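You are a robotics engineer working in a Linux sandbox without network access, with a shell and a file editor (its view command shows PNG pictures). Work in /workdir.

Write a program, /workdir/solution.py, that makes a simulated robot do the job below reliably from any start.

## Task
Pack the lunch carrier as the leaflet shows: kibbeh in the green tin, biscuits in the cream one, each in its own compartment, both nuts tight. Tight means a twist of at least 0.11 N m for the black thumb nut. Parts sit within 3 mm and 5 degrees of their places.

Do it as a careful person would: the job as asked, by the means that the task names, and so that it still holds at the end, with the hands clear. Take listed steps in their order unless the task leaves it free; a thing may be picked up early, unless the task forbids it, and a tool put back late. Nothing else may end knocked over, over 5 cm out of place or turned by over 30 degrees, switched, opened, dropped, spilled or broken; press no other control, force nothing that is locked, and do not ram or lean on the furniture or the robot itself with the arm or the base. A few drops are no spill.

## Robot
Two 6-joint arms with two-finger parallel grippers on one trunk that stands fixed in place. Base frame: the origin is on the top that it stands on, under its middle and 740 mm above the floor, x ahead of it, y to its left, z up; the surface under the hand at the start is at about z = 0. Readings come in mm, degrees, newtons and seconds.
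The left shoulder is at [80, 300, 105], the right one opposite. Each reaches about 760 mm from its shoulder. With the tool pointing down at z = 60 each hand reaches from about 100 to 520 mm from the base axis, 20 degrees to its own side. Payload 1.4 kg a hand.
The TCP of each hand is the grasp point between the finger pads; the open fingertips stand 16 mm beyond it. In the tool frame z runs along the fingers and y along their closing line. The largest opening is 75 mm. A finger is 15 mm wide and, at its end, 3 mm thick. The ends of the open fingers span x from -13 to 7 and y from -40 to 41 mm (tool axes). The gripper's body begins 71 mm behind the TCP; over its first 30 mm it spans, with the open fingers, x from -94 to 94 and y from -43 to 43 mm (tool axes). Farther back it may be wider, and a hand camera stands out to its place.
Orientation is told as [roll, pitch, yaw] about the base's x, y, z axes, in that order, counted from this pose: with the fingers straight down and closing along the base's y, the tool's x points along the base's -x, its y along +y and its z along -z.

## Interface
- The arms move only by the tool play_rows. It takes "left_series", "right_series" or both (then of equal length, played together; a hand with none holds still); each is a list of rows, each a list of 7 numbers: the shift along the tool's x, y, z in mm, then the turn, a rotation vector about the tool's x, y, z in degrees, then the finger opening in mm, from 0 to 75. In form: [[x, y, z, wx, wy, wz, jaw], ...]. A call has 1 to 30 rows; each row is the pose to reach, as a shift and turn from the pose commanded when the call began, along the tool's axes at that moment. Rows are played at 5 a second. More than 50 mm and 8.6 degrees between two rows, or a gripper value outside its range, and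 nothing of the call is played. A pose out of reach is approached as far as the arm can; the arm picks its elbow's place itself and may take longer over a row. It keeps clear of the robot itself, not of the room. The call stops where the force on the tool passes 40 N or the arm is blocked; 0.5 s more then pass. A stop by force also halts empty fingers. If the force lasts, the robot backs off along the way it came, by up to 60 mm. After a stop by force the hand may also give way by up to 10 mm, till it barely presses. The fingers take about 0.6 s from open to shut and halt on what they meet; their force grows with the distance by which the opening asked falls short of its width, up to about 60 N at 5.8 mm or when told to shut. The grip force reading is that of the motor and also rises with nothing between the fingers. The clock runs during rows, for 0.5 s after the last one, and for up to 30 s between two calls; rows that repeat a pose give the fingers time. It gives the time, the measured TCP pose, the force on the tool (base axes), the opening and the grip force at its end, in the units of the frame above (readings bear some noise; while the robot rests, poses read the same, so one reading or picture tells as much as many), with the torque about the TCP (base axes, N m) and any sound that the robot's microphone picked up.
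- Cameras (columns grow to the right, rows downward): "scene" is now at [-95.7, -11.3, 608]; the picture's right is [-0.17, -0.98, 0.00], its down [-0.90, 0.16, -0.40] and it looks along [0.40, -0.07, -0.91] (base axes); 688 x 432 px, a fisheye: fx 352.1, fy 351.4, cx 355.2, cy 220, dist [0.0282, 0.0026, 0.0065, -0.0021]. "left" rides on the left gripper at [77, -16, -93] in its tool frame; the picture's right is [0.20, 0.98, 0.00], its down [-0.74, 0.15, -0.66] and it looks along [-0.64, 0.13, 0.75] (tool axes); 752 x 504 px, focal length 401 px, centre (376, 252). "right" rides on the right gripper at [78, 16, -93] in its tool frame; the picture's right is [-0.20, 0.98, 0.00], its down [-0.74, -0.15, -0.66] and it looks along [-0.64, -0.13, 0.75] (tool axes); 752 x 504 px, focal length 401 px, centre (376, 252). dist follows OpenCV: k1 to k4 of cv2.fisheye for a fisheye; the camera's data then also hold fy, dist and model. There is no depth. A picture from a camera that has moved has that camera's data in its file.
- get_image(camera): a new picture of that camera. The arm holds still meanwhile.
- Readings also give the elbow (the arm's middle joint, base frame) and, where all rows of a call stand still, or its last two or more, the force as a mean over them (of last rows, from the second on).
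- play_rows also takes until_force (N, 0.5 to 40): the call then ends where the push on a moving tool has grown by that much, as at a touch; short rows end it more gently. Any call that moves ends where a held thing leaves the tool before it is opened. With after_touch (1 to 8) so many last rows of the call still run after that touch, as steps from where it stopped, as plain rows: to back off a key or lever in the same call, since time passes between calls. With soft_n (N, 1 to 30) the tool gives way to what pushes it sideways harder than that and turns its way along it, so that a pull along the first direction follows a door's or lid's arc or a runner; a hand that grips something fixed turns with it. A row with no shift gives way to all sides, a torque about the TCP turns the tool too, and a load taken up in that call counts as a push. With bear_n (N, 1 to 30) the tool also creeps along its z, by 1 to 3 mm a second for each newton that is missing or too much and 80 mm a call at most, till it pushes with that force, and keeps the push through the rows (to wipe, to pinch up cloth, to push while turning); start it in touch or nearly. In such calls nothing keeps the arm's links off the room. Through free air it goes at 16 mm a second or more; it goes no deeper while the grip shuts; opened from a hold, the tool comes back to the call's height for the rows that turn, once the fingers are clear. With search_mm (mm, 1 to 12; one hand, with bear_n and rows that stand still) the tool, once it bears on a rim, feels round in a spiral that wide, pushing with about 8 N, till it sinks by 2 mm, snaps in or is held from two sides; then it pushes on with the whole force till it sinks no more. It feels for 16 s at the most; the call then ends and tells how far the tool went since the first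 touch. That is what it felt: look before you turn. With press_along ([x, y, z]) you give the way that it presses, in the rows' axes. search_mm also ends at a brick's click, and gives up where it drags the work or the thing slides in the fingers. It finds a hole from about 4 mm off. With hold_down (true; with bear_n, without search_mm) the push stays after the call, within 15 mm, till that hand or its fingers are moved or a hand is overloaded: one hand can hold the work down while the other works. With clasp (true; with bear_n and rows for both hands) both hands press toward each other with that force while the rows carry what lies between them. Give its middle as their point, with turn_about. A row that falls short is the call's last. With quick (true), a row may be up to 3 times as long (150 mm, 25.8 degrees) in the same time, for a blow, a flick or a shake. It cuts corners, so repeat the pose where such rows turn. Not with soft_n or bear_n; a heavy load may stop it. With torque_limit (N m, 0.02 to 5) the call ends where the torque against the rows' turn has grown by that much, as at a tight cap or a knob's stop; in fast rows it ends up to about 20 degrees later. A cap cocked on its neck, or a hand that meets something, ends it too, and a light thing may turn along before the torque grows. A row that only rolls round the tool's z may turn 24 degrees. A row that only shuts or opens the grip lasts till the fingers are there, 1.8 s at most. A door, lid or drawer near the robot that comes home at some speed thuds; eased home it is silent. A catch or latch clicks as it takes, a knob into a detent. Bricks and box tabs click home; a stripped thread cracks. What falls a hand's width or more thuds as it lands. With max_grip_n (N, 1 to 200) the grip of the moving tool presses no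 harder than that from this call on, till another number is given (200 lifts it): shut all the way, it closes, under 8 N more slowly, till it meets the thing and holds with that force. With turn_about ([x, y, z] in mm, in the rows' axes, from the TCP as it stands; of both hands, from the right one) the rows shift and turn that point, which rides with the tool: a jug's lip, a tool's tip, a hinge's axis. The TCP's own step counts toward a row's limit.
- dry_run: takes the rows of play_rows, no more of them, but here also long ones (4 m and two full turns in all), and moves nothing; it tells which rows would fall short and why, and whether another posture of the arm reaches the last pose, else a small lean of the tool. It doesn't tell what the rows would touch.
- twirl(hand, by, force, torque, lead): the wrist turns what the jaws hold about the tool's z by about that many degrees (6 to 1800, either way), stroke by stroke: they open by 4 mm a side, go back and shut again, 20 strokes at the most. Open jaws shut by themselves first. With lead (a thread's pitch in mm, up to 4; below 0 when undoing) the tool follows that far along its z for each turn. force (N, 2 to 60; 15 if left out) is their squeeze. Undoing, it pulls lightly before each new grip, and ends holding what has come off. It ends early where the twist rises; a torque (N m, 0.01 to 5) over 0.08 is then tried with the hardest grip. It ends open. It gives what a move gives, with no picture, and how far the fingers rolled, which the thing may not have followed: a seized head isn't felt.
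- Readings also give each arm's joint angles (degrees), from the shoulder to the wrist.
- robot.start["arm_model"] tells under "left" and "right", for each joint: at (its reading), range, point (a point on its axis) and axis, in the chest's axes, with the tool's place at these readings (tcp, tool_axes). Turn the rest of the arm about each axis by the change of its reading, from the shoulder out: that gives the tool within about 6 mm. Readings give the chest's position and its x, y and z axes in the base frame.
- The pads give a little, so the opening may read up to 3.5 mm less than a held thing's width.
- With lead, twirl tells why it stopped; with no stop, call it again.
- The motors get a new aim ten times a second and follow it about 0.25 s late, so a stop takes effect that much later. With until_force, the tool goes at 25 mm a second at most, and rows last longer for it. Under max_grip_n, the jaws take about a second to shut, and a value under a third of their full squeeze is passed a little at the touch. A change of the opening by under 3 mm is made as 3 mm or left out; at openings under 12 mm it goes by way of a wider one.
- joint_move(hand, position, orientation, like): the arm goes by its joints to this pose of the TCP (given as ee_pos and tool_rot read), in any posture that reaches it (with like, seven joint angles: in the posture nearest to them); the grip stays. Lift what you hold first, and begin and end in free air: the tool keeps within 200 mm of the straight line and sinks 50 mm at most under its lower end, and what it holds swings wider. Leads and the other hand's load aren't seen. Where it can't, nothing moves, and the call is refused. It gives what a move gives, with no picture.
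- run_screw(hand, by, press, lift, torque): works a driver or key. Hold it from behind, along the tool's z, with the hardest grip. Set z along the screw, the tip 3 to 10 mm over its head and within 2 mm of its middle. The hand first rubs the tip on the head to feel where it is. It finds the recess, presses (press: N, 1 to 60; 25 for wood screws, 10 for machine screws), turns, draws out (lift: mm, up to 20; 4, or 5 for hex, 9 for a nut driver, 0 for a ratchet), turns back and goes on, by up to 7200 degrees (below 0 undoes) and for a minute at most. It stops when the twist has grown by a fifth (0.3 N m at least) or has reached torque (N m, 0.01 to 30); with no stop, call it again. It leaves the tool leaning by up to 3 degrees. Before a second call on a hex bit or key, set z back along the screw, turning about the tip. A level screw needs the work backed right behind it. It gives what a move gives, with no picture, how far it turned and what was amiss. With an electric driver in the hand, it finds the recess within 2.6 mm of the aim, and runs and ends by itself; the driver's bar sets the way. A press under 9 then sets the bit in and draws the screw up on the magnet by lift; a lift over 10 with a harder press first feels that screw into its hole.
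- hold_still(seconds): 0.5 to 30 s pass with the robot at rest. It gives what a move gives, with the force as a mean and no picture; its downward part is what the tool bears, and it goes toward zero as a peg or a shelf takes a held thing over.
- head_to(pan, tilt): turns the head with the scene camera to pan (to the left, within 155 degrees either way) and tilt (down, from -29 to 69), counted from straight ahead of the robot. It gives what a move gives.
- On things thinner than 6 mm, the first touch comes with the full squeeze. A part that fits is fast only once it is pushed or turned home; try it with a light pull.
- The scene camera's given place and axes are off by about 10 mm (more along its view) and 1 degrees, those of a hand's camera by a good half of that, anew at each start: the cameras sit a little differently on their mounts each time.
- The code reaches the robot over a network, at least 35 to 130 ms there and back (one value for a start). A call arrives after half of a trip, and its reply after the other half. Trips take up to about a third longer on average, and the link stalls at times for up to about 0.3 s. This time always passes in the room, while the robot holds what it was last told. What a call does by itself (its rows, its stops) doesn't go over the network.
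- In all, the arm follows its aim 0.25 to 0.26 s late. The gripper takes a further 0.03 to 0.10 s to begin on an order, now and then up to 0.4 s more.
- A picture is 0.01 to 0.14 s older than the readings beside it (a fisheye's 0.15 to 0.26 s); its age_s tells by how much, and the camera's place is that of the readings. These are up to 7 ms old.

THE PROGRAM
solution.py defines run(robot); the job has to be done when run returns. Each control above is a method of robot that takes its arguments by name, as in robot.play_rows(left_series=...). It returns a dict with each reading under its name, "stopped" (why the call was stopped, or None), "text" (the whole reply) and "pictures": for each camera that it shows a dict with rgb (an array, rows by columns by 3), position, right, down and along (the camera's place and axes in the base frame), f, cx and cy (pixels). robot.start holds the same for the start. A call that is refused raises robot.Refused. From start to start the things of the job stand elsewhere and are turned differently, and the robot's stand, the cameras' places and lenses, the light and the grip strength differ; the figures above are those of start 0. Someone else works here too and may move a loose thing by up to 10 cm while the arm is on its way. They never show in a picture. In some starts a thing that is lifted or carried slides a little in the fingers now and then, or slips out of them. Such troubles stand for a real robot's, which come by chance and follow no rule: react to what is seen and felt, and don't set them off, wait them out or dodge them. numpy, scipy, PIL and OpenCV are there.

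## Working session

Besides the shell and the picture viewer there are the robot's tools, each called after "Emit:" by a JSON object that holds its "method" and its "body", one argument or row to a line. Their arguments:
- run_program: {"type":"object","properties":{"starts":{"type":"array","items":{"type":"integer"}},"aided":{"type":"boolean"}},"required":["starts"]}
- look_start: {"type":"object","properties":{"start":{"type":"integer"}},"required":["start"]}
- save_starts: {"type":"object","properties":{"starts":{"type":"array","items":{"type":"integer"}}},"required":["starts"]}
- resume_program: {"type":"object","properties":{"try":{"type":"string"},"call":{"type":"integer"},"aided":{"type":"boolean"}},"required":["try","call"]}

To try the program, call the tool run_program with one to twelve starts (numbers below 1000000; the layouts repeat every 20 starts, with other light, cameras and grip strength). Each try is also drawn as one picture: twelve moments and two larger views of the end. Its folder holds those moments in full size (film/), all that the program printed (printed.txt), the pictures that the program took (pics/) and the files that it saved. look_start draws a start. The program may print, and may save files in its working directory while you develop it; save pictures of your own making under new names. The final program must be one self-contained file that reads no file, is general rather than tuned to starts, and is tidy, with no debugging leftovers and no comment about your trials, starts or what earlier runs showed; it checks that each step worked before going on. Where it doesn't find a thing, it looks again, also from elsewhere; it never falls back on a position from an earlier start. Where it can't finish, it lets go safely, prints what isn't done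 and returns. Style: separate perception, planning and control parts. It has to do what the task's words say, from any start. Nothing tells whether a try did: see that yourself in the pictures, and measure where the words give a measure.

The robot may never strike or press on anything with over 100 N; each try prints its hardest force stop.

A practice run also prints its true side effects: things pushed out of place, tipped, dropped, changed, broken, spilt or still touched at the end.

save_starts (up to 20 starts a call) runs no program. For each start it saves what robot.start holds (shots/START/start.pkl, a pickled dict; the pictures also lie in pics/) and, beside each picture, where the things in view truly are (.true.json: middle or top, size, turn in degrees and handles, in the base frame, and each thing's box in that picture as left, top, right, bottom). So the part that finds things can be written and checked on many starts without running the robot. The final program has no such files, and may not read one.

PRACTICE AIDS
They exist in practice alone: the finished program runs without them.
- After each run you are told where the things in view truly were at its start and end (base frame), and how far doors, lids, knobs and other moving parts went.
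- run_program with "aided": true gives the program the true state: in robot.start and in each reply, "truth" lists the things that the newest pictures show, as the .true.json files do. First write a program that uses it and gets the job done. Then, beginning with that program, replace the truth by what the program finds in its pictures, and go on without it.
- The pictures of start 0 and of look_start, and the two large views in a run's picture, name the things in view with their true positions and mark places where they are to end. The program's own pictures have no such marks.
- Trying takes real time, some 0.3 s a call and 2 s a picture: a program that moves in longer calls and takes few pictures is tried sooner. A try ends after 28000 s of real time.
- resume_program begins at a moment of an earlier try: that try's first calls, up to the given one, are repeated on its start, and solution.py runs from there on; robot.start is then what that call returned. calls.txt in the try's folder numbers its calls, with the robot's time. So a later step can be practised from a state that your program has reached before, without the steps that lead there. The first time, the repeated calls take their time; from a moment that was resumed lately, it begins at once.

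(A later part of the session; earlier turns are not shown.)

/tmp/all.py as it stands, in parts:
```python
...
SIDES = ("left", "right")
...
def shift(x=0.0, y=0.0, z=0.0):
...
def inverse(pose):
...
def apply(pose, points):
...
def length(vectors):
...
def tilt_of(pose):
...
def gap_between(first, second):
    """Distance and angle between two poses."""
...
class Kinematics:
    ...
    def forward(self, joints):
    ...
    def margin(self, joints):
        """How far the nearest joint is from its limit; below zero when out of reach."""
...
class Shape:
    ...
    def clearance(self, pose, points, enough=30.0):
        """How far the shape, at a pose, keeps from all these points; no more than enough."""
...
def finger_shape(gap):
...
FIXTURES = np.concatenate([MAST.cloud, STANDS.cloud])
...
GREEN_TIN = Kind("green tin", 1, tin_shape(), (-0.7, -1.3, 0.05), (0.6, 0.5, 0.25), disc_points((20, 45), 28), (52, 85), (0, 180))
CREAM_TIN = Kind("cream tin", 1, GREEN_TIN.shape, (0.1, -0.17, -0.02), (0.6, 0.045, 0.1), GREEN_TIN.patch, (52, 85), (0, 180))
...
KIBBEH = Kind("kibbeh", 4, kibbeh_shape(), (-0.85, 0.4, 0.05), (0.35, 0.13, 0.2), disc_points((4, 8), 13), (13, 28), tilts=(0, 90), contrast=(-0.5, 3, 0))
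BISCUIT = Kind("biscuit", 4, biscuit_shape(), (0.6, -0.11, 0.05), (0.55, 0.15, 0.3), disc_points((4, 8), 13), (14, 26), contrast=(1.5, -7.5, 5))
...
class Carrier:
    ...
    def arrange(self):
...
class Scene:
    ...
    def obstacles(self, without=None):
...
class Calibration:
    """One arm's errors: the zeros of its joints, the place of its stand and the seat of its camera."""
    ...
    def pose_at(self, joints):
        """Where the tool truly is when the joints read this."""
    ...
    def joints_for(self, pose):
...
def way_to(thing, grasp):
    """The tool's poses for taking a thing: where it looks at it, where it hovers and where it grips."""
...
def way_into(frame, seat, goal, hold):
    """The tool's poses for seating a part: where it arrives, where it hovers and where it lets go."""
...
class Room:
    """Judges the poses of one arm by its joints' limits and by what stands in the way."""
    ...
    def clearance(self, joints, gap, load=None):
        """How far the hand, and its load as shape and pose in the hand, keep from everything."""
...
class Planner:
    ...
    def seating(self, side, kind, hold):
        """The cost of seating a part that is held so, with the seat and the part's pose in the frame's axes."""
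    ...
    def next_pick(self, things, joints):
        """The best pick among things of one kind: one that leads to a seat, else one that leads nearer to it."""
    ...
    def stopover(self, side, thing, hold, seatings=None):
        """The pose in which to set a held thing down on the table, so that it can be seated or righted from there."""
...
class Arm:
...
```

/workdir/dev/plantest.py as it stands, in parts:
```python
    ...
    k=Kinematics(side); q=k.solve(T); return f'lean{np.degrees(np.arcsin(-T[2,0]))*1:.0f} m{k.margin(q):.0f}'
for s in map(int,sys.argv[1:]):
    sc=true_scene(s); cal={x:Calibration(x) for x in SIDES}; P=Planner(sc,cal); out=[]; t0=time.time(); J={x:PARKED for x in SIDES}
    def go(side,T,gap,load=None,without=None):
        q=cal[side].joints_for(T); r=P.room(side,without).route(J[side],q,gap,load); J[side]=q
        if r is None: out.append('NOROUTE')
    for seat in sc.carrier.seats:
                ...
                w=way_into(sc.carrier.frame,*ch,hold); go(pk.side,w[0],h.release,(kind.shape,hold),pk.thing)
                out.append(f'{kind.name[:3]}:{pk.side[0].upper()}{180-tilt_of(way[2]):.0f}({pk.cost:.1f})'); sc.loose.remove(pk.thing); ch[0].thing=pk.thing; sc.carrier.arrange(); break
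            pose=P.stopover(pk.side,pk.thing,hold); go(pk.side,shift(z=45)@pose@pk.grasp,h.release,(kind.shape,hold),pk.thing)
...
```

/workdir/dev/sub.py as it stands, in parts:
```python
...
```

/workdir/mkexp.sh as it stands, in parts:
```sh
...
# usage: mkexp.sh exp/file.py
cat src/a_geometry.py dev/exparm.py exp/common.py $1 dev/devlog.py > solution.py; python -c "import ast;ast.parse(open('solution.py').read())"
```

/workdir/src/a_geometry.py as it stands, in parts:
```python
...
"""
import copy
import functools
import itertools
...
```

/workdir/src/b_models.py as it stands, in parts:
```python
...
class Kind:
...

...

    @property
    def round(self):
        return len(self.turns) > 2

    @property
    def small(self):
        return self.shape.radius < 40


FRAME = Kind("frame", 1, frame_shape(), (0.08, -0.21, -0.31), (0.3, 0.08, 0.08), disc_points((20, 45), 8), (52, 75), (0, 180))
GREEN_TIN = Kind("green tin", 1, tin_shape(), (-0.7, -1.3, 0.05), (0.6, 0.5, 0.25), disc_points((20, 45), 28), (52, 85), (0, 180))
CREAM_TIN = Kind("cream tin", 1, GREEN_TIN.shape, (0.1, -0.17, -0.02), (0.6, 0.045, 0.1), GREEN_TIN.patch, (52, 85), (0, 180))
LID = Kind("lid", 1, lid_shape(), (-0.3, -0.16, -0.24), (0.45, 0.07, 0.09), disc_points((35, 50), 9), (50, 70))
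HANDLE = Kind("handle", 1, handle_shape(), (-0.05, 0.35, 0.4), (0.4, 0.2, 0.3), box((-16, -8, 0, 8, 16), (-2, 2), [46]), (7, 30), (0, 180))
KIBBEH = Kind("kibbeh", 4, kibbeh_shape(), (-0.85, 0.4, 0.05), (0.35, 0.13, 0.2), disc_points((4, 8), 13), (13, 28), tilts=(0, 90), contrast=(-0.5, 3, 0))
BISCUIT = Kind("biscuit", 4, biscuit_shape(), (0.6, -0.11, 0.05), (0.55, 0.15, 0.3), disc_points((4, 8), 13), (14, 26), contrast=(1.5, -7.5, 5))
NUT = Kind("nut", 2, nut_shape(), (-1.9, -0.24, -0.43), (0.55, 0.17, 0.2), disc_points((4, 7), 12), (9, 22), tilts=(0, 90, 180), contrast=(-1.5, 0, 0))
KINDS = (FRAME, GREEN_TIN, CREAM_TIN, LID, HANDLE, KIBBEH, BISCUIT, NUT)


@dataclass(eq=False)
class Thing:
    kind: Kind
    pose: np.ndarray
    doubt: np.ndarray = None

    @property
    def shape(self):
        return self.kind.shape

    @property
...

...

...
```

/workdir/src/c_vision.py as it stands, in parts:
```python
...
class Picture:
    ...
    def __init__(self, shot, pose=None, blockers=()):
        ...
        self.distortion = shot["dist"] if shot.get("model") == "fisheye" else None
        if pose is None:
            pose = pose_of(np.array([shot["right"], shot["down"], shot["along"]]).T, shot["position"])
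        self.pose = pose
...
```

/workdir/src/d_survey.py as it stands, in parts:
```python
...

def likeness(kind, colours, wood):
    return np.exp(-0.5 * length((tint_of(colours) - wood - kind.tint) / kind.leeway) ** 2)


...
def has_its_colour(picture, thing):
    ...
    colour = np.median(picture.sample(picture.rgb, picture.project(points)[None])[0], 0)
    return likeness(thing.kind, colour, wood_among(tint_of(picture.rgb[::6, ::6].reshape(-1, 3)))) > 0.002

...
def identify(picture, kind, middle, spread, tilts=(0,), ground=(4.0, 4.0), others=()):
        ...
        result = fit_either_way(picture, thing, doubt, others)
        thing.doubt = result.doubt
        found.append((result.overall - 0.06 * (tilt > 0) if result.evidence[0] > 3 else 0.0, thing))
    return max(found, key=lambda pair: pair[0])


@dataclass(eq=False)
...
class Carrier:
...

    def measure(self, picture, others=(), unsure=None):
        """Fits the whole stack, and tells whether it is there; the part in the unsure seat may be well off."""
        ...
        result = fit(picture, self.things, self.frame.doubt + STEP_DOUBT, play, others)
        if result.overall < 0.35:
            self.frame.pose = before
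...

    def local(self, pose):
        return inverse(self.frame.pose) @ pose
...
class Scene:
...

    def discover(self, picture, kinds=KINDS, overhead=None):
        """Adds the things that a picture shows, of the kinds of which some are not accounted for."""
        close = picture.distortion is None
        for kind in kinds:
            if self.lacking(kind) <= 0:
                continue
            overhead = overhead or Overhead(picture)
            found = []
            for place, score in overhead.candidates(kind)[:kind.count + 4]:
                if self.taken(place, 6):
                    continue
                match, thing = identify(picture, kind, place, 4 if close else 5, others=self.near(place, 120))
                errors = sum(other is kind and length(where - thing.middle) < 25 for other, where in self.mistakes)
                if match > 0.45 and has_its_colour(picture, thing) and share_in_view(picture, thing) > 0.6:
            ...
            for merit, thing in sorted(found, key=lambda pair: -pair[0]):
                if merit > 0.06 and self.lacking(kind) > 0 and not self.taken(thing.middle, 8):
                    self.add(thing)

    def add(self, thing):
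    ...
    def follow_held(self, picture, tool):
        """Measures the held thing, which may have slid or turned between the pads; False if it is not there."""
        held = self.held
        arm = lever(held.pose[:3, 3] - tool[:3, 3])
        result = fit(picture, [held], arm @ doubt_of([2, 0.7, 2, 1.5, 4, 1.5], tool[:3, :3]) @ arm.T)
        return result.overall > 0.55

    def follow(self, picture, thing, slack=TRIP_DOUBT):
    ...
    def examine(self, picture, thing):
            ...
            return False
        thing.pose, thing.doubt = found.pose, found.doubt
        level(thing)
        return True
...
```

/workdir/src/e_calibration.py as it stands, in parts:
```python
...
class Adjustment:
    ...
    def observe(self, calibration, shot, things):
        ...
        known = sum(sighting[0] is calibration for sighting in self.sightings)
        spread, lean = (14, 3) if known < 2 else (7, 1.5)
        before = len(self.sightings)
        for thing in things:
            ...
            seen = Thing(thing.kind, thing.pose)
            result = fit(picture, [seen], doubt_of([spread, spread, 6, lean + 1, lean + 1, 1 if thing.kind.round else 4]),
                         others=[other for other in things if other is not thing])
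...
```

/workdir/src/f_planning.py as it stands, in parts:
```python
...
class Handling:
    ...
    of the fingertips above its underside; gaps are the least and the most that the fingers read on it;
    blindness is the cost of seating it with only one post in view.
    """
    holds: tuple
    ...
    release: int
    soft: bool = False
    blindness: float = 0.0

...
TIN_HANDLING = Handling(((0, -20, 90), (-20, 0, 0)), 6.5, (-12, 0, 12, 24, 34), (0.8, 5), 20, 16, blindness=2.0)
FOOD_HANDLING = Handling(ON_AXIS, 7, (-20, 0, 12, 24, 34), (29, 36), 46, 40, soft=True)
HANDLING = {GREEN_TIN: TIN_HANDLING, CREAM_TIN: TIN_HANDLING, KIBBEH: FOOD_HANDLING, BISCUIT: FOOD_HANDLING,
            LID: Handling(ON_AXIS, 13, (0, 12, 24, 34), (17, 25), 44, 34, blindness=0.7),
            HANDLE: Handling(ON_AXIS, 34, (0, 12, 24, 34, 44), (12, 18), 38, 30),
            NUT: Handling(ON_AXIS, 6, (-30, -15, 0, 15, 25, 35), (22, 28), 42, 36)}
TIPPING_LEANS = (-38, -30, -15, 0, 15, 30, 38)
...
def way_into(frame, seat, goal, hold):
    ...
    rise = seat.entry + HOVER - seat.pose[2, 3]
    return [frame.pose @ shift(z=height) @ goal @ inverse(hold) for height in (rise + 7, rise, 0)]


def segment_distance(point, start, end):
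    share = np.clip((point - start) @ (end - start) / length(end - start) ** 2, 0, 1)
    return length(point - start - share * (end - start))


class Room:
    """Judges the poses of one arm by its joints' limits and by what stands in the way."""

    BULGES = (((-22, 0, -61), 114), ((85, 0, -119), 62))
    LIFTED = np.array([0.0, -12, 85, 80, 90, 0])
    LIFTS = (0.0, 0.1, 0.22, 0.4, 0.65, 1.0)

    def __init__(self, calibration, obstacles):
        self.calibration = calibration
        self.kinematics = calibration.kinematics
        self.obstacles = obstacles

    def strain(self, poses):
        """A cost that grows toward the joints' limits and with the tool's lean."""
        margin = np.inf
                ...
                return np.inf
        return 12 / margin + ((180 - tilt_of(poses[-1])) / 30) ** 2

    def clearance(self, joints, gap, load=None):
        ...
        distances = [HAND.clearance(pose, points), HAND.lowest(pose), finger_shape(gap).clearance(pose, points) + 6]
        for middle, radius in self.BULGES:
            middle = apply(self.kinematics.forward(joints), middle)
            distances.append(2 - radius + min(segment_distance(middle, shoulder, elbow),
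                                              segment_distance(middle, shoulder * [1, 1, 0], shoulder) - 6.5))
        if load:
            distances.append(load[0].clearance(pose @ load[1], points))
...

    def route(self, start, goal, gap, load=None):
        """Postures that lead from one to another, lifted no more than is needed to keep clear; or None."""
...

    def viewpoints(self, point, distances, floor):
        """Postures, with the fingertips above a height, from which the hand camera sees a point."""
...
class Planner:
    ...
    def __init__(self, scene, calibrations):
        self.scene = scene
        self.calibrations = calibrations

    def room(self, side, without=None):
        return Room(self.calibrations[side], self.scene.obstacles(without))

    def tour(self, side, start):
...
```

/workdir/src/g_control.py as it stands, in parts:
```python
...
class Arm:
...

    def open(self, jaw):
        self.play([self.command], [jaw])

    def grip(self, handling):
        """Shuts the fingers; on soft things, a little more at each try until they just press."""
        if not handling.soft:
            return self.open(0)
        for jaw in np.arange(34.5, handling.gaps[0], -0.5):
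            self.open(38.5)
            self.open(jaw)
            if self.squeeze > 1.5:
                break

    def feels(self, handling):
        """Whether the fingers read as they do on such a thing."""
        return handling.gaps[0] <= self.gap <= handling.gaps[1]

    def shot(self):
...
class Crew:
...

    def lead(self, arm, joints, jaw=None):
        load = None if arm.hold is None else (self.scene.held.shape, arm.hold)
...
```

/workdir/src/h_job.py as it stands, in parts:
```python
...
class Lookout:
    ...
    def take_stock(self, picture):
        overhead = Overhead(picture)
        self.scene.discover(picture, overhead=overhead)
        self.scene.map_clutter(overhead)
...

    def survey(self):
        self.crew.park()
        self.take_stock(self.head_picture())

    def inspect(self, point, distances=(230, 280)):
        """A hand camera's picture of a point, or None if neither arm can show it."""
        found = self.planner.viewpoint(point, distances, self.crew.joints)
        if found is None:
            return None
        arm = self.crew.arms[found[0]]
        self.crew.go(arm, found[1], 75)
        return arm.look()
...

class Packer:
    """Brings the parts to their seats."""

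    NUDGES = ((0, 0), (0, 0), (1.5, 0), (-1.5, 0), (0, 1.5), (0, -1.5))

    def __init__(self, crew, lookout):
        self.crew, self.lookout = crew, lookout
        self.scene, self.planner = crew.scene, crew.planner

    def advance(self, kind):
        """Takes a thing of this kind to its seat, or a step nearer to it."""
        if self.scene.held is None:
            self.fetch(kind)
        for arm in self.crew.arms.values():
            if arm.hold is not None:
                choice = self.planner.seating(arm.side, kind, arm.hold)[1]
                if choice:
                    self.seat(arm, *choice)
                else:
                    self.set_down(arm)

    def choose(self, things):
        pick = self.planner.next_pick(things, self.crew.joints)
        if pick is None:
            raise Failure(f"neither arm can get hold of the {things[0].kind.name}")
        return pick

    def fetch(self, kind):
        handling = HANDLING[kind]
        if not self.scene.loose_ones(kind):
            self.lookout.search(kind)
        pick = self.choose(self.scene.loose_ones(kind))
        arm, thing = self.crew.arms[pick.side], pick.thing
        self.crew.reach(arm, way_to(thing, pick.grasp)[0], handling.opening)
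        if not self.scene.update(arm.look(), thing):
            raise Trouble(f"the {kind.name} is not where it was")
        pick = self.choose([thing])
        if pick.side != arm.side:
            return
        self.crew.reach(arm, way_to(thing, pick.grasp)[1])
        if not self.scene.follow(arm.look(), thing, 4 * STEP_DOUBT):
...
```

```bash
cd /workdir; cat > dev/selffit3.py <<'E'
exec(open('/workdir/dev/core.py').read())
(T,Q,P),(T2,Q2,P2)=pickle.load(open('/workdir/dev/selfcol.pkl','rb'))
B=np.array([60,300,0.])
def seg(p,a,b):
    d=b-a; s=np.clip(((p-a)*d).sum(-1)/(d*d).sum(-1),0,1); return length(p-a-s[...,None]*d)
S=np.array([(-54, 0, -75, 115), (-3, 52, -62, 63), (-3, -52, -62, 63), (2, 40, -5, 57), (2, -40, -5, 57), (81, -20, -128, 66.)])
def cs(T): return np.einsum('nij,kj->nki',T[:,:3,:3],S[:,:3])+T[:,None,:3,3]
def own(T,P): c=cs(T); return (np.minimum(seg(c,P[:,:1],P[:,1:2]),seg(c,B+[0,-69,41],B+[0,69,41])+4)-S[:,3]).min(1)
d=own(T,P); far=length(T[:,:2,3])>235; print(np.percentile(d[far],[0,1,5,25,50,75,95,99,100]),np.percentile(d[~far],[0,5,25,50,75,95,100]))
o=d>12; print(o.sum()); 
for t,q,x in list(zip(T[o],Q[o],d[o]))[:12]: print(t[:3,3],q,x)
room=Room(Calibration('left'),FIXTURES); print(np.array([room.clearance(q,40) for q in Q[o]]))
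E
python dev/selffit3.py
```

```text
[-21.23  -8.88  -5.19  -1.92  -0.31   1.61   5.12   7.5   10.07] [-12.83  -5.04  -1.51   1.75   4.65  47.4  128.17]
8
[107.86 168.43  59.54] [ 41.31   9.66 126.39  76.17  72.73  25.22] 12.959484777798409
[143.7   57.01 101.98] [ 99.8   -4.66 125.36  62.35 121.34 -84.17] 81.84558880843738
[126.2   28.97 132.86] [101.05  11.12 102.46  80.21 119.85 -63.76] 128.16645538549497
[157.05  58.79  36.41] [ 82.01   9.01 117.89  67.65 125.03 114.32] 96.62824342334258
[180.27  42.72  21.53] [ 90.22  24.64 114.27  58.59 122.48 -59.58] 113.19611489667307
[123.97  25.35  57.09] [ 88.48  31.87  88.72  81.93 102.71 -27.94] 84.03435924027474
[161.45  42.25  69.07] [ 96.85   9.12 122.22  58.   125.75 -74.27] 94.92683523863818
[135.82  30.46  90.27] [ 89.86  20.23  95.58  79.2  105.73 -45.31] 110.62137136419102
[ 30.    18.63  -7.83 -11.75   6.19  21.77   1.99  23.7 ]
```

```bash
cd /workdir
cat > /tmp/ed.py <<'E'
import sys; sys.path.insert(0,'/workdir/dev')
from sub import sub
sub('src/f_planning.py',
'''    blindness is the cost of seating it with only one post in view.
    """''','''    force limits their squeeze, and on brittle things they feel their way; food is let go a little above
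    its seat, by drop; blindness is the cost of seating a part with only one post in view.
    """''',
'''    soft: bool = False
    blindness''','''    force: float = 200.0
    brittle: bool = False
    drop: float = 0.0
    blindness''',
'''FOOD_HANDLING = Handling(ON_AXIS, 7, (-20, 0, 12, 24, 34), (29, 36), 46, 40, soft=True)
HANDLING = {GREEN_TIN: TIN_HANDLING, CREAM_TIN: TIN_HANDLING, KIBBEH: FOOD_HANDLING, BISCUIT: FOOD_HANDLING,
''','''HANDLING = {GREEN_TIN: TIN_HANDLING, CREAM_TIN: TIN_HANDLING,
            KIBBEH: Handling(ON_AXIS, 7, (-20, 0, 12, 24, 34), (28, 36), 46, 40, force=4, drop=2),
            BISCUIT: Handling(ON_AXIS, 4.5, (-20, 0, 12, 24, 34), (30.4, 36), 46, 39, brittle=True, drop=3.5),
''',
'''    return [frame.pose @ shift(z=height) @ goal @ inverse(hold) for height in (rise + 7, rise, 0)]''',
'''    return [frame.pose @ shift(z=height) @ goal @ inverse(hold) for height in (rise + 7, rise, HANDLING[seat.kind].drop)]''',
'''def segment_distance(point, start, end):
    share = np.clip((point - start) @ (end - start) / length(end - start) ** 2, 0, 1)
    return length(point - start - share * (end - start))
''','''def segment_distance(points, start, end):
    shares = np.clip((points - start) @ (end - start) / length(end - start) ** 2, 0, 1)
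    return length(points - start - shares[:, None] * (end - start))
''',
'''    """Judges the poses of one arm by its joints' limits and by what stands in the way."""

    BULGES = (((-22, 0, -61), 114), ((85, 0, -119), 62))
''','''    """Judges the poses of one arm by its joints' limits and by what stands in the way.

    BULGES are spheres round the left hand, as middle and radius, that the robot keeps off its own upper arm and stand.
    """

    BULGES = np.array([(-54, 0, -75, 115), (-3, 52, -62, 63), (-3, -52, -62, 63), (2, 40, -5, 57), (2, -40, -5, 57),
                       (81, -20, -128, 66)], float)
''',
'''    def __init__(self, calibration, obstacles):
        self.calibration = calibration
        self.kinematics = calibration.kinematics
        self.obstacles = obstacles
''','''    def __init__(self, calibration, obstacles, setbacks):
        self.calibration = calibration
        self.kinematics = calibration.kinematics
        self.obstacles = obstacles
        self.setbacks = setbacks
''',
'''        """A cost that grows toward the joints' limits and with the tool's lean."""''','''        """A cost that grows toward the joints' limits, with the tool's lean and where the same has failed before."""''',
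'''        return 12 / margin + ((180 - tilt_of(poses[-1])) / 30) ** 2
''','''        failures = sum(np.all(np.array(gap_between(pose, poses[-1])) < (20, 14)) for pose in self.setbacks)
        return 12 / margin + ((180 - tilt_of(poses[-1])) / 30) ** 2 + 2 * failures
''',
'''        for middle, radius in self.BULGES:
            middle = apply(self.kinematics.forward(joints), middle)
            distances.append(2 - radius + min(segment_distance(middle, shoulder, elbow),
                                              segment_distance(middle, shoulder * [1, 1, 0], shoulder) - 6.5))
''','''        middles = apply(self.kinematics.forward(joints), self.BULGES[:, :3] * [1, self.kinematics.sign, 1])
        stand = self.kinematics.base + [(0, -69, -64), (0, 69, -64)]
        distances.append(np.min(np.minimum(segment_distance(middles, shoulder, elbow), segment_distance(middles, *stand) + 4)
                                - self.BULGES[:, 3]) + 2)
''',
'''        self.calibrations = calibrations

    def room(self, side, without=None):
        return Room(self.calibrations[side], self.scene.obstacles(without))''','''        self.calibrations = calibrations
        self.setbacks = {side: [] for side in SIDES}

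    def room(self, side, without=None):
        return Room(self.calibrations[side], self.scene.obstacles(without), self.setbacks[side])''')
s=open('/workdir/src/f_planning.py').read()
a=s.index('    def route(self'); b=s.index('    def viewpoints(self')
s=s[:a]+'''    def exits(self, joints):
        """Ways out of a posture, each with its cost: straight up if need be, then toward the lifted posture."""
        pose = self.calibration.pose_at(joints)
        for height in (0, 20, 45):
            raised = self.calibration.joints_for(shift(z=height) @ pose) if height else joints
            if height == 0 or self.kinematics.margin(raised) > 0:
                for share in self.LIFTS:
                    yield share + height / 100, [joints, raised, raised + share * (self.LIFTED - raised) * [0, 1, 1, 1, 1, 0]]

    def route(self, start, goal, gap, load=None, berth=20.0):
        """Postures that lead from one to another, lifted no more than is needed to keep clear; or None."""
        floor = 45.0 if load else 68.0

        def state(joints):
            pose = self.calibration.pose_at(joints)
            lowest = min([finger_shape(gap).lowest(pose)] + ([load[0].lowest(pose @ load[1])] if load else []))
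            return pose[:3, 3], np.array([self.clearance(joints, gap, load), lowest])

        ends = [(place, np.minimum(spare - 30 / berth, (berth / 3, floor))) for place, spare in (state(start), state(goal))]

        @functools.lru_cache(maxsize=None)
        def clear(first, second):
            first, second = np.array(first), np.array(second)
            for share in np.linspace(0, 1, 2 + int(np.abs((second - first) * [1, 1, 1, 0.6, 0.5, 0.35]).max() / 2)):
                place, spare = state(first + share * (second - first))
                needed = np.min([(berth, floor)] + [least + (berth / 100, 0.2) * length((place - end)[None, :2])
                                                    for end, least in ends], 0)
                if np.any(spare < needed):
                    return False
            return True

        for (_, leaving), (_, arriving) in sorted(itertools.product(self.exits(start), self.exits(goal)),
                                                  key=lambda pair: pair[0][0] + pair[1][0] + max(pair[0][0], pair[1][0])):
            postures = leaving + arriving[::-1]
            if all(clear(tuple(postures[leg]), tuple(postures[leg + 1])) for leg in (0, 4, 1, 3, 2)):
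                return postures
        return self.route(start, goal, gap, load, berth / 2) if berth > 10 else None

'''+s[b:]
open('/workdir/src/f_planning.py','w').write(s)
sub('dev/plantest.py',"out.append('NOROUTE')","out.append('NOROUTE'); FAIL.append((s,side,q0,q,gap,load,P.room(side,without)))","q=cal[side].joints_for(T); r=","q0=J[side]; q=cal[side].joints_for(T); r=","for s in map(int","FAIL=[]\nfor s in map(int",
"sc.carrier.arrange(); break","sc.carrier.arrange(); J[pk.side]=cal[pk.side].joints_for(w[0]); break")
E
python /tmp/ed.py; export OMP_NUM_THREADS=1; (timeout 570 python dev/plantest.py 0 1 2 3 4 5 6 7 8 9 > /tmp/o1 2>&1 &  timeout 570 python dev/plantest.py 10 11 12 13 14 15 16 17 18 19 > /tmp/o2 2>&1; wait); cat /tmp/o1 /tmp/o2
```

```text
0 20s gre:L0(2.5) kib:L12(2.9) kib:R12(3.4) kib:R12(3.8) kib:L24(4.3) cre:L12(2.0) bis:L12(3.2) bis:R12(3.8) bis:R12(4.5) bis:L24(5.2) lid:R12(2.0) han:R24(5.3) nut:R15(2.4) nut:R15(3.2) thr:L15x16(3.7) thr:L15x16(3.4)
1 23s gre:L->(221,249,t0) gre:L12(2.3) kib:R12(3.2) kib:R12(3.5) kib:L13(3.6) kib:L12(3.5) cre:L12(2.0) bis:R12(3.8) bis:R12(3.9) bis:L24(4.3) bis:L24(5.1) lid:R12(2.1) han:L44(6.7) nut:L15(2.4) nut:R15(2.8) thr:L15x16(3.4) thr:L15x16(3.5)
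2 23s gre:L12(2.0) kib:L12(3.0) kib:L12(3.4) kib:L24(4.2) kib:L24(4.7) cre:L12(3.8) bis:L12(3.7) bis:L12(4.0) bis:L24(4.6) bis:L24(5.2) lid:R->(224,114,t0) lid:L12(1.9) han:L24(3.2) nut:L15(2.3) nut:L15(2.4) thr:L15x16(3.6) thr:L15x16(3.4)
3 24s gre:L->(212,237,t0) gre:L0(3.8) kib:R12(3.2) kib:R12(3.5) kib:L12(3.8) kib:R11(4.2) cre:L12(2.0) bis:R12(3.6) bis:R12(3.8) bis:L24(4.7) bis:R24(5.5) lid:R12(2.0) han:R24(6.0) nut:R15(3.4) nut:R30(5.6) thr:L15x16(3.5) thr:L15x16(3.5)
4 22s gre:L0(2.4) kib:L0(3.2) kib:L6(3.7) kib:L12(3.8) kib:L24(4.4) cre:L12(2.4) bis:L12(4.0) bis:R24(4.1) bis:L24(4.8) bis:L24(4.8) lid:R24(3.0) han:L24(3.5) nut:L15(2.7) nut:L15(2.8) thr:L15x16(3.4) thr:L15x16(3.4)
5 20s gre:L12(1.9) kib:L12(3.2) kib:L12(3.8) kib:L12(4.3) kib:R12(4.5) cre:L12(4.5) bis:L24(4.1) bis:L0(4.3) bis:R24(4.4) bis:L24(5.4) lid:R24(2.7) han:R24(3.8) nut:R15(2.5) nut:L35(4.3) thr:L15x16(3.6) thr:L15x16(3.4)
6 21s gre:L12(1.9) kib:L0(3.0) kib:L12(3.5) kib:L12(3.7) kib:L24(4.6) cre:L12(2.0) bis:L0(3.7) bis:L12(4.0) bis:L24(4.8) bis:L12(5.0) lid:R34(4.0) han:L24(3.8) nut:L15(2.3) nut:L15(2.3) thr:L15x16(3.4) thr:L15x16(3.4)
7 19s gre:R24(2.6) kib:R12(3.6) kib:R12(3.6) kib:R12(4.0) kib:R24(5.0) cre:R34(4.2) bis:R12(4.0) bis:R12(4.1) bis:R12(4.4) bis:R24(4.7) lid:R12(2.2) han:R12(3.4) nut:R15(2.3) nut:R30(5.9) thr:R15x16(3.5) thr:R15x16(3.5)
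8 21s gre:L0(2.5) kib:L0(3.1) kib:L12(3.7) kib:R12(3.9) kib:L24(4.7) cre:L12(2.0) bis:L24(4.0) bis:R24(4.3) bis:L24(5.0) bis:R34(5.1) lid:R24(2.8) han:R34(4.7) nut:R15(2.7) nut:L25(3.1) thr:L15x11(3.7) thr:L15x16(3.2)
9 44s gre:L12(1.9) kib:L12(3.4) kib:L12(3.9) kib:R34(5.8) kib:R->(224,99,t91) kib:R->(224,99,t22) kib:L24(4.9) cre:L12(2.0) bis:L12(3.7) bis:L0(4.0) bis:L12(4.6) bis:L24(5.3) lid:R34(4.1) han:L24(4.2) nut:L15(2.3) nut:L15(2.7) thr:L15x16(3.4) thr:L15x16(3.4)
10 73s gre:L0(2.5) kib:L12(3.0) kib:L12(3.6) kib:L24(4.5) kib:L24(4.9) cre:L12(2.5) bis:L12(3.8) bis:R24(4.3) bis:L24(4.9) bis:L34(5.3) lid:R24(3.0) han:L44(5.7) nut:L25(3.1) nut:L->(251,201,t104) nut:L->(422,201,t90) nut:L->(335,-27,t22) nut:L25(2.7) thr:L15x6(6.0) thr:L15x16(3.4)
11 43s gre:L24(3.2) kib:R12(3.5) kib:R12(3.5) kib:R12(3.8) kib:R24(4.5) cre:L24(3.2) bis:R12(4.0) bis:R12(3.9) bis:R0(4.4) bis:R->(362,-165,t0) bis:R24(4.7) lid:R12(1.9) han:R12(3.0) nut:R15(2.5) nut:R15(3.3) thr:R15x16(3.3) thr:R15x16(3.6)
12 16s gre:L0(2.3) kib:L12(3.0) kib:L12(3.6) kib:R12(4.0) kib:L17(4.6) cre:L12(2.6) bis:L12(3.6) bis:L24(4.4) bis:R24(4.5) bis:L24(5.1) lid:R24(2.7) han:L44(5.7) nut:L15(2.4) nut:R25(3.3) thr:L15x11(4.1) thr:L15x16(3.5)
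13 25s gre:L12(4.4) kib:R12(3.6) kib:R12(3.5) kib:L12(4.1) kib:R12(4.4) cre:L24(3.2) bis:R12(3.9) bis:R12(4.1) bis:R12(4.6) bis:R24(5.2) lid:R12(2.1) han:R24(3.6) nut:R15(2.6) nut:R15(3.1) thr:R15x16(3.2) thr:L15x16(3.7)
14 17s gre:L12(2.1) kib:L12(2.9) kib:R12(3.5) kib:L12(4.0) kib:R12(4.5) cre:L12(2.0) bis:L12(3.6) bis:R12(4.0) bis:R24(4.7) bis:L24(5.4) lid:R24(2.6) han:R34(5.0) nut:L15(2.3) nut:R25(3.3) thr:L15x11(3.8) thr:L15x16(3.2)
15 39s gre:L0(2.2) kib:L12(3.2) kib:R12(3.8) kib:L12(4.2) kib:L->(350,204,t12) kib:L24(4.4) cre:L12(3.2) bis:L12(3.8) bis:L12(4.1) bis:R12(4.8) bis:L24(4.8) lid:R24(2.7) han:R24(3.6) nut:L15(2.4) nut:R15(2.5) thr:L15x16(3.6) thr:L15x16(3.3)
16 42s gre:L0(3.0) kib:R12(3.0) kib:R12(3.7) kib:R12(3.9) kib:L24(4.4) cre:L12(2.9) bis:R12(3.2) bis:R0(4.4) bis:R0(4.5) bis:R->(125,-138,t0) bis:L12(4.6) lid:R12(1.9) han:R12(3.2) nut:R15(3.2) nut:NONE thr:R15x16(3.3)
17 39s gre:L0(2.8) kib:L0(3.0) kib:L12(4.0) kib:L24(4.6) kib:R->(101,60,t91) kib:R->(224,12,t22) kib:R24(4.9) cre:L12(2.2) bis:R24(4.1) bis:R24(4.7) bis:R24(5.2) bis:R34(6.6) lid:R24(3.2) han:R24(3.7) nut:L15(2.4) nut:L15(4.3) thr:L15x6(5.9) thr:L15x16(3.4)
18 13s gre:L0(2.3) kib:L12(3.6) kib:L12(3.7) kib:L24(4.4) kib:L24(4.8) cre:L12(4.4) bis:L12(4.1) bis:L24(4.3) bis:L24(4.8) bis:R34(5.1) lid:R24(3.5) han:L44(5.7) nut:R25(3.4) nut:L25(4.0) thr:L15x16(3.4) thr:L15x11(4.4)
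19 46s gre:L12(2.3) kib:R12(3.6) kib:R12(3.8) kib:L24(4.0) kib:R->(182,-21,t91) kib:L->(182,84,t22) kib:L12(3.3) cre:L12(3.0) bis:R12(4.1) bis:R12(4.4) bis:R24(4.9) bis:R0(5.7) lid:R12(2.1) han:R24(3.7) nut:R15(2.4) nut:R25(3.9) thr:R15x16(3.3) thr:L15x16(3.2)
```

```bash
cd /workdir; cat > /tmp/ed.py <<'E'
import sys; sys.path.insert(0,'/workdir/dev')
from sub import sub
sub('src/g_control.py',
'''    def open(self, jaw):
        self.play([self.command], [jaw])

    def grip(self, handling):
        """Shuts the fingers; on soft things, a little more at each try until they just press."""
        if not handling.soft:
            return self.open(0)
        for jaw in np.arange(34.5, handling.gaps[0], -0.5):
            self.open(38.5)
            self.open(jaw)
            if self.squeeze > 1.5:
                break

    def feels(self, handling):
        """Whether the fingers read as they do on such a thing."""
        return handling.gaps[0] <= self.gap <= handling.gaps[1]
''','''    @property
    def lag(self):
        """How far the command lies beyond the reading."""
        return nudge_between(self.reading, self.command)

    def sweep(self, poses, lag, **options):
        """Goes through poses, allowing for a lag that changes from the present one to this."""
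        shares = np.minimum(np.arange(1, len(poses) + 1) / 4, 1)
        self.play([nudged(self.reading_for(pose), self.lag + share * (lag - self.lag)) for pose, share in zip(poses, shares)],
                  **options)

    def open(self, jaw, **options):
        self.play([self.command], [jaw], **options)

    def grip(self, handling):
        """Shuts the fingers, on brittle things a little more at each try till they just press; False if they miss."""
        if handling.brittle:
            for jaw in np.arange(34.5, handling.gaps[0], -0.5):
                self.open(38.5, max_grip_n=handling.force)
                self.open(jaw)
                if self.squeeze > 1.4:
                    return True
            return False
        self.open(0, max_grip_n=handling.force)
        return self.feels(handling)

    def feels(self, handling):
        """Whether the fingers read as they do on such a thing."""
        return handling.gaps[0] <= self.gap <= handling.gaps[1]
''')
sub('src/e_calibration.py',
'''        spread, lean = (14, 3) if known < 2 else (7, 1.5)
''','''        lean = 4 if known < 2 else 2.5
''',
'''            result = fit(picture, [seen], doubt_of([spread, spread, 6, lean + 1, lean + 1, 1 if thing.kind.round else 4]),''',
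'''            spread = 19 if known < 2 else 7 if thing in self.anchors else 13
            result = fit(picture, [seen], doubt_of([spread, spread, 6, lean, lean, 1 if thing.kind.round else 4]),''')
sub('src/b_models.py',
'''    doubt: np.ndarray = None

    @property
    def shape''','''    doubt: np.ndarray = None
    sure: bool = False

    @property
    def shape''',
'''class Thing:
''','''class Thing:
    """A thing with its pose and the doubt about that; it is sure once a hand camera has seen it."""
''')
sub('src/d_survey.py',
'''def likeness(kind, colours, wood):
    return np.exp(-0.5 * length((tint_of(colours) - wood - kind.tint) / kind.leeway) ** 2)
''','''def likeness(kind, colours, wood, shadow=0.0):
    """How like the kind's colour some colours are, if they may be darker by a shadow."""
    errors = tint_of(colours) - wood - kind.tint
    errors[..., 0] += np.clip(-errors[..., 0], 0, shadow)
    return np.exp(-0.5 * length(errors / kind.leeway) ** 2)
''',
'''    return likeness(thing.kind, colour, wood_among(tint_of(picture.rgb[::6, ::6].reshape(-1, 3)))) > 0.002''',
'''    wood = wood_among(tint_of(picture.rgb[::6, ::6].reshape(-1, 3)))
    return likeness(thing.kind, colour, wood, 1.0 if picture.close else 0.0) > 0.002''',
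'''        """Adds the things that a picture shows, of the kinds of which some are not accounted for."""
        close = picture.distortion is None
        for kind in kinds:
            if self.lacking(kind) <= 0:
                continue
            overhead = overhead or Overhead(picture)
            found = []
            for place, score in overhead.candidates(kind)[:kind.count + 4]:
                if self.taken(place, 6):
                    continue
                match, thing = identify(picture, kind, place, 4 if close else 5, others=self.near(place, 120))
''','''        """Adds the things that a picture shows; one seen from close by takes the place of one that is not sure."""
        overhead = overhead or Overhead(picture)
        for kind in KINDS:
            unsure = [thing for thing in self.loose_ones(kind) if picture.close and not thing.sure]
            if self.lacking(kind) + len(unsure) <= 0:
                continue
            found = []
            for place, score in overhead.candidates(kind)[:kind.count + 4]:
                if self.taken(place, 6) or min(length(place - (60, y)) for y in (300, -300)) > 640:
                    continue
                match, thing = identify(picture, kind, place, 4 if picture.close else 5, others=self.near(place, 120))
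''',
'''    def discover(self, picture, kinds=KINDS, overhead=None):''','''    def discover(self, picture, overhead=None):''',
'''                if merit > 0.06 and self.lacking(kind) > 0 and not self.taken(thing.middle, 8):
                    self.add(thing)
''','''                if merit < 0.06 or self.taken(thing.middle, 8):
                    continue
                if self.lacking(kind) <= 0 and unsure and merit > 0.25:
                    unsure.sort(key=lambda other: -length(other.middle - thing.middle))
                    self.loose.remove(unsure.pop())
                if self.lacking(kind) > 0:
                    self.add(thing)
''',
'''        held = self.held
        arm = lever(held.pose[:3, 3] - tool[:3, 3])
        result = fit(picture, [held], arm @ doubt_of([2, 0.7, 2, 1.5, 4, 1.5], tool[:3, :3]) @ arm.T)
        return result.overall > 0.55
''','''        expected = self.held.pose
        best = (0.0, expected)
        for slide, turn in ((2, 0), (4, 0), (4, 5), (4, -5), (4, 11), (4, -11), (4, 18), (4, -18)):
            self.held.pose = turned_about(expected, apply(tool, [0, 0, 5]), turn * tool[:3, 1])
            arm = lever(self.held.pose[:3, 3] - tool[:3, 3])
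            result = fit(picture, [self.held], arm @ doubt_of([slide, 0.7, slide, 1.5, 4, 1.5], tool[:3, :3]) @ arm.T)
            if result.overall > best[0] + 0.04:
                best = (result.overall, self.held.pose)
            if best[0] > 0.7:
                break
        self.held.pose = best[1]
        return best[0] > 0.5
''',
'''        thing.doubt = result.doubt
        level(thing)
        return True

    def examine''','''        thing.doubt, thing.sure = result.doubt, True
        level(thing)
        return True

    def examine''',
'''        thing.pose, thing.doubt = found.pose, found.doubt
''','''        thing.pose, thing.doubt, thing.sure = found.pose, found.doubt, True
''',
'''    def local(self, pose):''','''    def relocate(self, picture, others=()):
        """Looks for the whole stack up to a hand's width from where it was, and tells whether it turned up."""
        before = self.frame.pose
        self.frame.doubt = doubt_of([45, 45, 1.5, 0.5, 0.5, 14])
        found = self.measure(picture, others, least=0.5)
        self.frame.pose = self.frame.pose if found else before
        self.loosen()
        return found

    def local(self, pose):''',
'''    def measure(self, picture, others=(), unsure=None):''','''    def measure(self, picture, others=(), unsure=None, least=0.35):''',
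'''        if result.overall < 0.35:''','''        if result.overall < least:''')
sub('src/c_vision.py',
'''        if pose is None:
            pose = pose_of(np.array''','''        self.close = self.distortion is None
        if pose is None:
            pose = pose_of(np.array''')
sub('src/h_job.py',
'''        self.scene.discover(picture, overhead=overhead)''','''        self.scene.discover(picture, overhead)''',
'''    def survey(self):
        self.crew.park()
        self.take_stock(self.head_picture())
''','''    def survey(self):
        """Looks over the table with the arms out of the way."""
        self.crew.park()
        picture = self.head_picture()
        carrier = self.scene.carrier
        carrier.loosen()
        if not carrier.measure(picture, least=0.5):
            carrier.relocate(picture)
        carrier.loosen()
        self.take_stock(picture)
''')
s=open('/workdir/src/h_job.py').read()
a=s.index('class Packer:')
s=s[:a]+'''class Packer:
    """Brings the parts to their seats."""

    NUDGES = ((0, 0), (0, 0), (1.5, 0), (-1.5, 0), (0, 1.5), (0, -1.5))

    def __init__(self, crew, lookout):
        self.crew, self.lookout = crew, lookout
        self.scene, self.planner = crew.scene, crew.planner

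    def advance(self, kind):
        """Takes a thing of this kind to its seat, or a step nearer to it."""
        if self.scene.held is None:
            self.fetch(kind)
        for arm in self.crew.arms.values():
            if arm.hold is not None:
                choice = self.planner.seating(arm.side, kind, arm.hold)[1]
                if choice:
                    self.seat(arm, *choice)
                else:
                    self.set_down(arm)

    def choose(self, things):
        pick = self.planner.next_pick(things, self.crew.joints)
        if pick is None:
            self.scene.loose = [thing for thing in self.scene.loose if thing not in things]
            raise Trouble(f"neither arm can get hold of the {things[0].kind.name}")
        return pick

    def fetch(self, kind):
        handling = HANDLING[kind]
        if not self.scene.loose_ones(kind):
            self.lookout.search(kind)
        pick = self.choose(self.scene.loose_ones(kind))
        arm, thing = self.crew.arms[pick.side], pick.thing
        with self.crew.attempt(arm, thing.pose @ pick.grasp):
            self.crew.reach(arm, way_to(thing, pick.grasp)[0], handling.opening)
        if not self.scene.update(arm.look(), thing):
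            raise Trouble(f"the {kind.name} is not where it was")
        pick = self.choose([thing])
        if pick.side == arm.side:
            with self.crew.attempt(arm, thing.pose @ pick.grasp):
                self.take(arm, thing, pick.grasp)

    def take(self, arm, thing, grasp):
        handling = HANDLING[thing.kind]
        self.crew.reach(arm, way_to(thing, grasp)[1])
        if not self.scene.follow(arm.look(), thing, 4 * STEP_DOUBT):
            raise Trouble(f"the {thing.kind.name} has moved")
        _, hovering, gripping = way_to(thing, grasp)
        if arm.descend(gripping) > 4.5:
            raise Trouble(f"the fingers met something above the {thing.kind.name}")
        if not arm.grip(handling):
            arm.open(handling.opening)
            raise Trouble(f"the fingers missed the {thing.kind.name}")
        self.scene.take(thing)
        arm.hold = inverse(grasp)
        arm.move(hovering)
        self.check_hold(arm)

    def check_hold(self, arm):
        """Measures how the thing lies in the fingers, and gives the picture."""
        picture = arm.look()
        held = self.scene.held
        held.pose = arm.pose @ arm.hold
        if not (arm.feels(HANDLING[held.kind]) and self.scene.follow_held(picture, arm.pose)):
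            raise Trouble(f"the {held.kind.name} has left the fingers")
        arm.hold = inverse(arm.pose) @ held.pose
        return picture

    def measure_carrier(self, picture, unsure=None):
        if not self.scene.carrier.measure(picture, [self.scene.held] if self.scene.held else [], unsure):
            raise Trouble("the carrier is not where it was")

    def line_up(self, arm, seat, goal, planned):
        """Brings the held part over its seat by sight, and gives the tool's pose with the part seated."""
        for attempt in range(5):
            self.measure_carrier(self.check_hold(arm))
            if np.any(np.array(gap_between(inverse(planned), inverse(arm.hold))) > (6, 7)):
                raise Trouble(f"the {seat.kind.name} has slid in the fingers")
            _, hovering, seated = way_into(self.scene.carrier.frame, seat, goal, arm.hold)
            error = nudge_between(arm.pose, hovering)
            if attempt and length(error[:2]) < 1.5 and length(error[3:]) < 1.0:
                break
            if error[2] > -3:
                arm.move(shift(z=6) @ hovering)
            arm.descend(hovering, 2.5)
        return seated

    def seat(self, arm, seat, goal):
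        carrier, thing, planned = self.scene.carrier, self.scene.held, arm.hold
        carrier.loosen()
        arriving, _, seated = way_into(carrier.frame, seat, goal, planned)
        with self.crew.attempt(arm, seated):
            self.crew.reach(arm, arriving)
            for nudge in self.NUDGES:
                seated = shift(*carrier.frame.pose[:3, :2] @ nudge) @ self.line_up(arm, seat, goal, planned)
                arriving = shift(z=7) @ arm.pose
                if self.insert(arm, seat, seated):
                    break
                arm.move(arriving)
            else:
                raise Trouble(f"the {thing.kind.name} does not go in")
        self.let_go(arm)
        seat.thing = thing
        arm.move(way_to(thing, inverse(thing.pose) @ arm.pose)[1])
        self.measure_carrier(arm.look(), seat)
        if not carrier.accept(seat):
            self.scene.loose.append(thing)
            raise Trouble(f"the {thing.kind.name} does not sit as it should")
        if arriving[2, 3] > arm.pose[2, 3]:
            arm.move(arriving)

    def insert(self, arm, seat, seated):
        """Lowers the held part into its seat; False if it is caught on the way."""
        depth = seat.entry - seat.pose[2, 3]
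        if depth > 12 and not HANDLING[seat.kind].drop:
            if arm.descend(shift(z=depth - 7) @ seated, 2.0) > 2.4:
                return False
            hold = arm.hold
            self.measure_carrier(self.check_hold(arm))
            if gap_between(hold, arm.hold)[1] > 1.6:
                return False
        return arm.descend(seated, 2.5) < 3

    def back_off(self, arm):
        """Lifts the hand straight out of whatever it is in, and finds out whether it still holds its thing."""
        shapes = [(finger_shape(round(arm.gap)), arm.pose)]
        if arm.hold is not None:
            shapes.append((self.scene.held.shape, arm.pose @ arm.hold))
        elif arm.squeeze > 1:
            arm.open(min(arm.gap + 8, 75))
        tops = [thing.top for thing in self.scene.near(arm.pose[:3, 3], 30, self.scene.held)]
        height = max(tops, default=30) + 8 - min(shape.lowest(pose) for shape, pose in shapes)
        while height > 0 and arm.kinematics.margin(arm.calibration.joints_for(shift(z=height) @ arm.pose)) < 0:
            height -= 5
        if height > 0:
            arm.rise(height)
        if arm.hold is not None:
            try:
                self.check_hold(arm)
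            except Trouble:
                if not arm.feels(HANDLING[self.scene.held.kind]) or arm.squeeze < 1:
                    arm.hold = self.scene.held = None

    def let_go(self, arm):
        thing = self.scene.held
        thing.pose = arm.pose @ arm.hold
        thing.doubt = doubt_of([3, 3, 2, 2, 2, 2])
        arm.hold = self.scene.held = None
        arm.open(HANDLING[thing.kind].release)

    def set_down(self, arm):
        """Puts the held thing on a free spot of the table."""
        thing = self.scene.held
        pose = self.planner.stopover(arm.side, thing, arm.hold)
        if pose is None:
            raise Failure(f"there is no place to put the {thing.kind.name} down")
        tool = pose @ inverse(arm.hold)
        with self.crew.attempt(arm, tool):
            self.crew.reach(arm, shift(z=45) @ tool)
            self.check_hold(arm)
            tool = shift(z=thing.shape.lowest(pose) - thing.shape.lowest(tool @ arm.hold)) @ tool
            arm.move(shift(z=16) @ tool)
            arm.descend(tool, 2.0)
        self.let_go(arm)
        arm.open(HANDLING[thing.kind].opening)
        self.scene.loose.append(thing)
        arm.move(shift(z=45) @ tool)


# ======================================================================================
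# The job: the nuts
# ======================================================================================

class Fastener:
    """Runs the nuts down their posts and tightens them."""

    def __init__(self, crew, packer):
        self.crew, self.packer = crew, packer
        self.scene, self.planner = crew.scene, crew.planner


# ======================================================================================
# The job as a whole
# ======================================================================================

class Job:
    def __init__(self, robot):
        self.scene = Scene()
        self.crew = Crew(robot, self.scene)
        self.lookout = Lookout(robot, self.crew)
        self.packer = Packer(self.crew, self.lookout)
        self.fastener = Fastener(self.crew, self.packer)

        self.patience = 6

    def do(self):
        self.lookout.begin()
        self.pack()
        self.crew.park()

    def pack(self):
        for seat in self.scene.carrier.seats:
            while self.scene.carrier.free_seats(seat.kind):
                try:
                    self.packer.advance(seat.kind)
                except Trouble as trouble:
                    self.recover(trouble)

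    def recover(self, trouble):
        self.patience -= 1
        if self.patience < 0:
            raise Failure(str(trouble))
        for arm in self.crew.arms.values():
            self.packer.back_off(arm)
        if self.scene.held is None or "carrier" in str(trouble):
            self.lookout.survey()


def run(robot):
    Job(robot).do()
'''
open('/workdir/src/h_job.py','w').write(s)
sub('src/g_control.py','''    def lead(self, arm, joints, jaw=None):''','''    @contextlib.contextmanager
    def attempt(self, arm, pose):
        """Tells the planner if a step toward this pose fails, so that it tries another way next."""
        try:
            yield
        except Trouble:
            self.planner.setbacks[arm.side].append(pose)
            raise

    def lead(self, arm, joints, jaw=None):''')
sub('src/a_geometry.py','import copy\n','import contextlib\nimport copy\n')
E
python /tmp/ed.py; ./mk.sh; grep -n "discover(" src/*.py dev/*.py | head
```

```text
src/d_survey.py:249:    def discover(self, picture, overhead=None):
src/d_survey.py:337:        self.discover(picture)
src/h_job.py:29:        self.scene.discover(picture, overhead)
src/h_job.py:81:            self.scene.discover(picture)
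dev/headfix.py:3:    sc=Scene(); sc.discover(pic); P=[];Q=[]
dev/headtest.py:13:    pic.pose=POSES[name][0]; sc=Scene(); sc.discover(pic); out=[]
```

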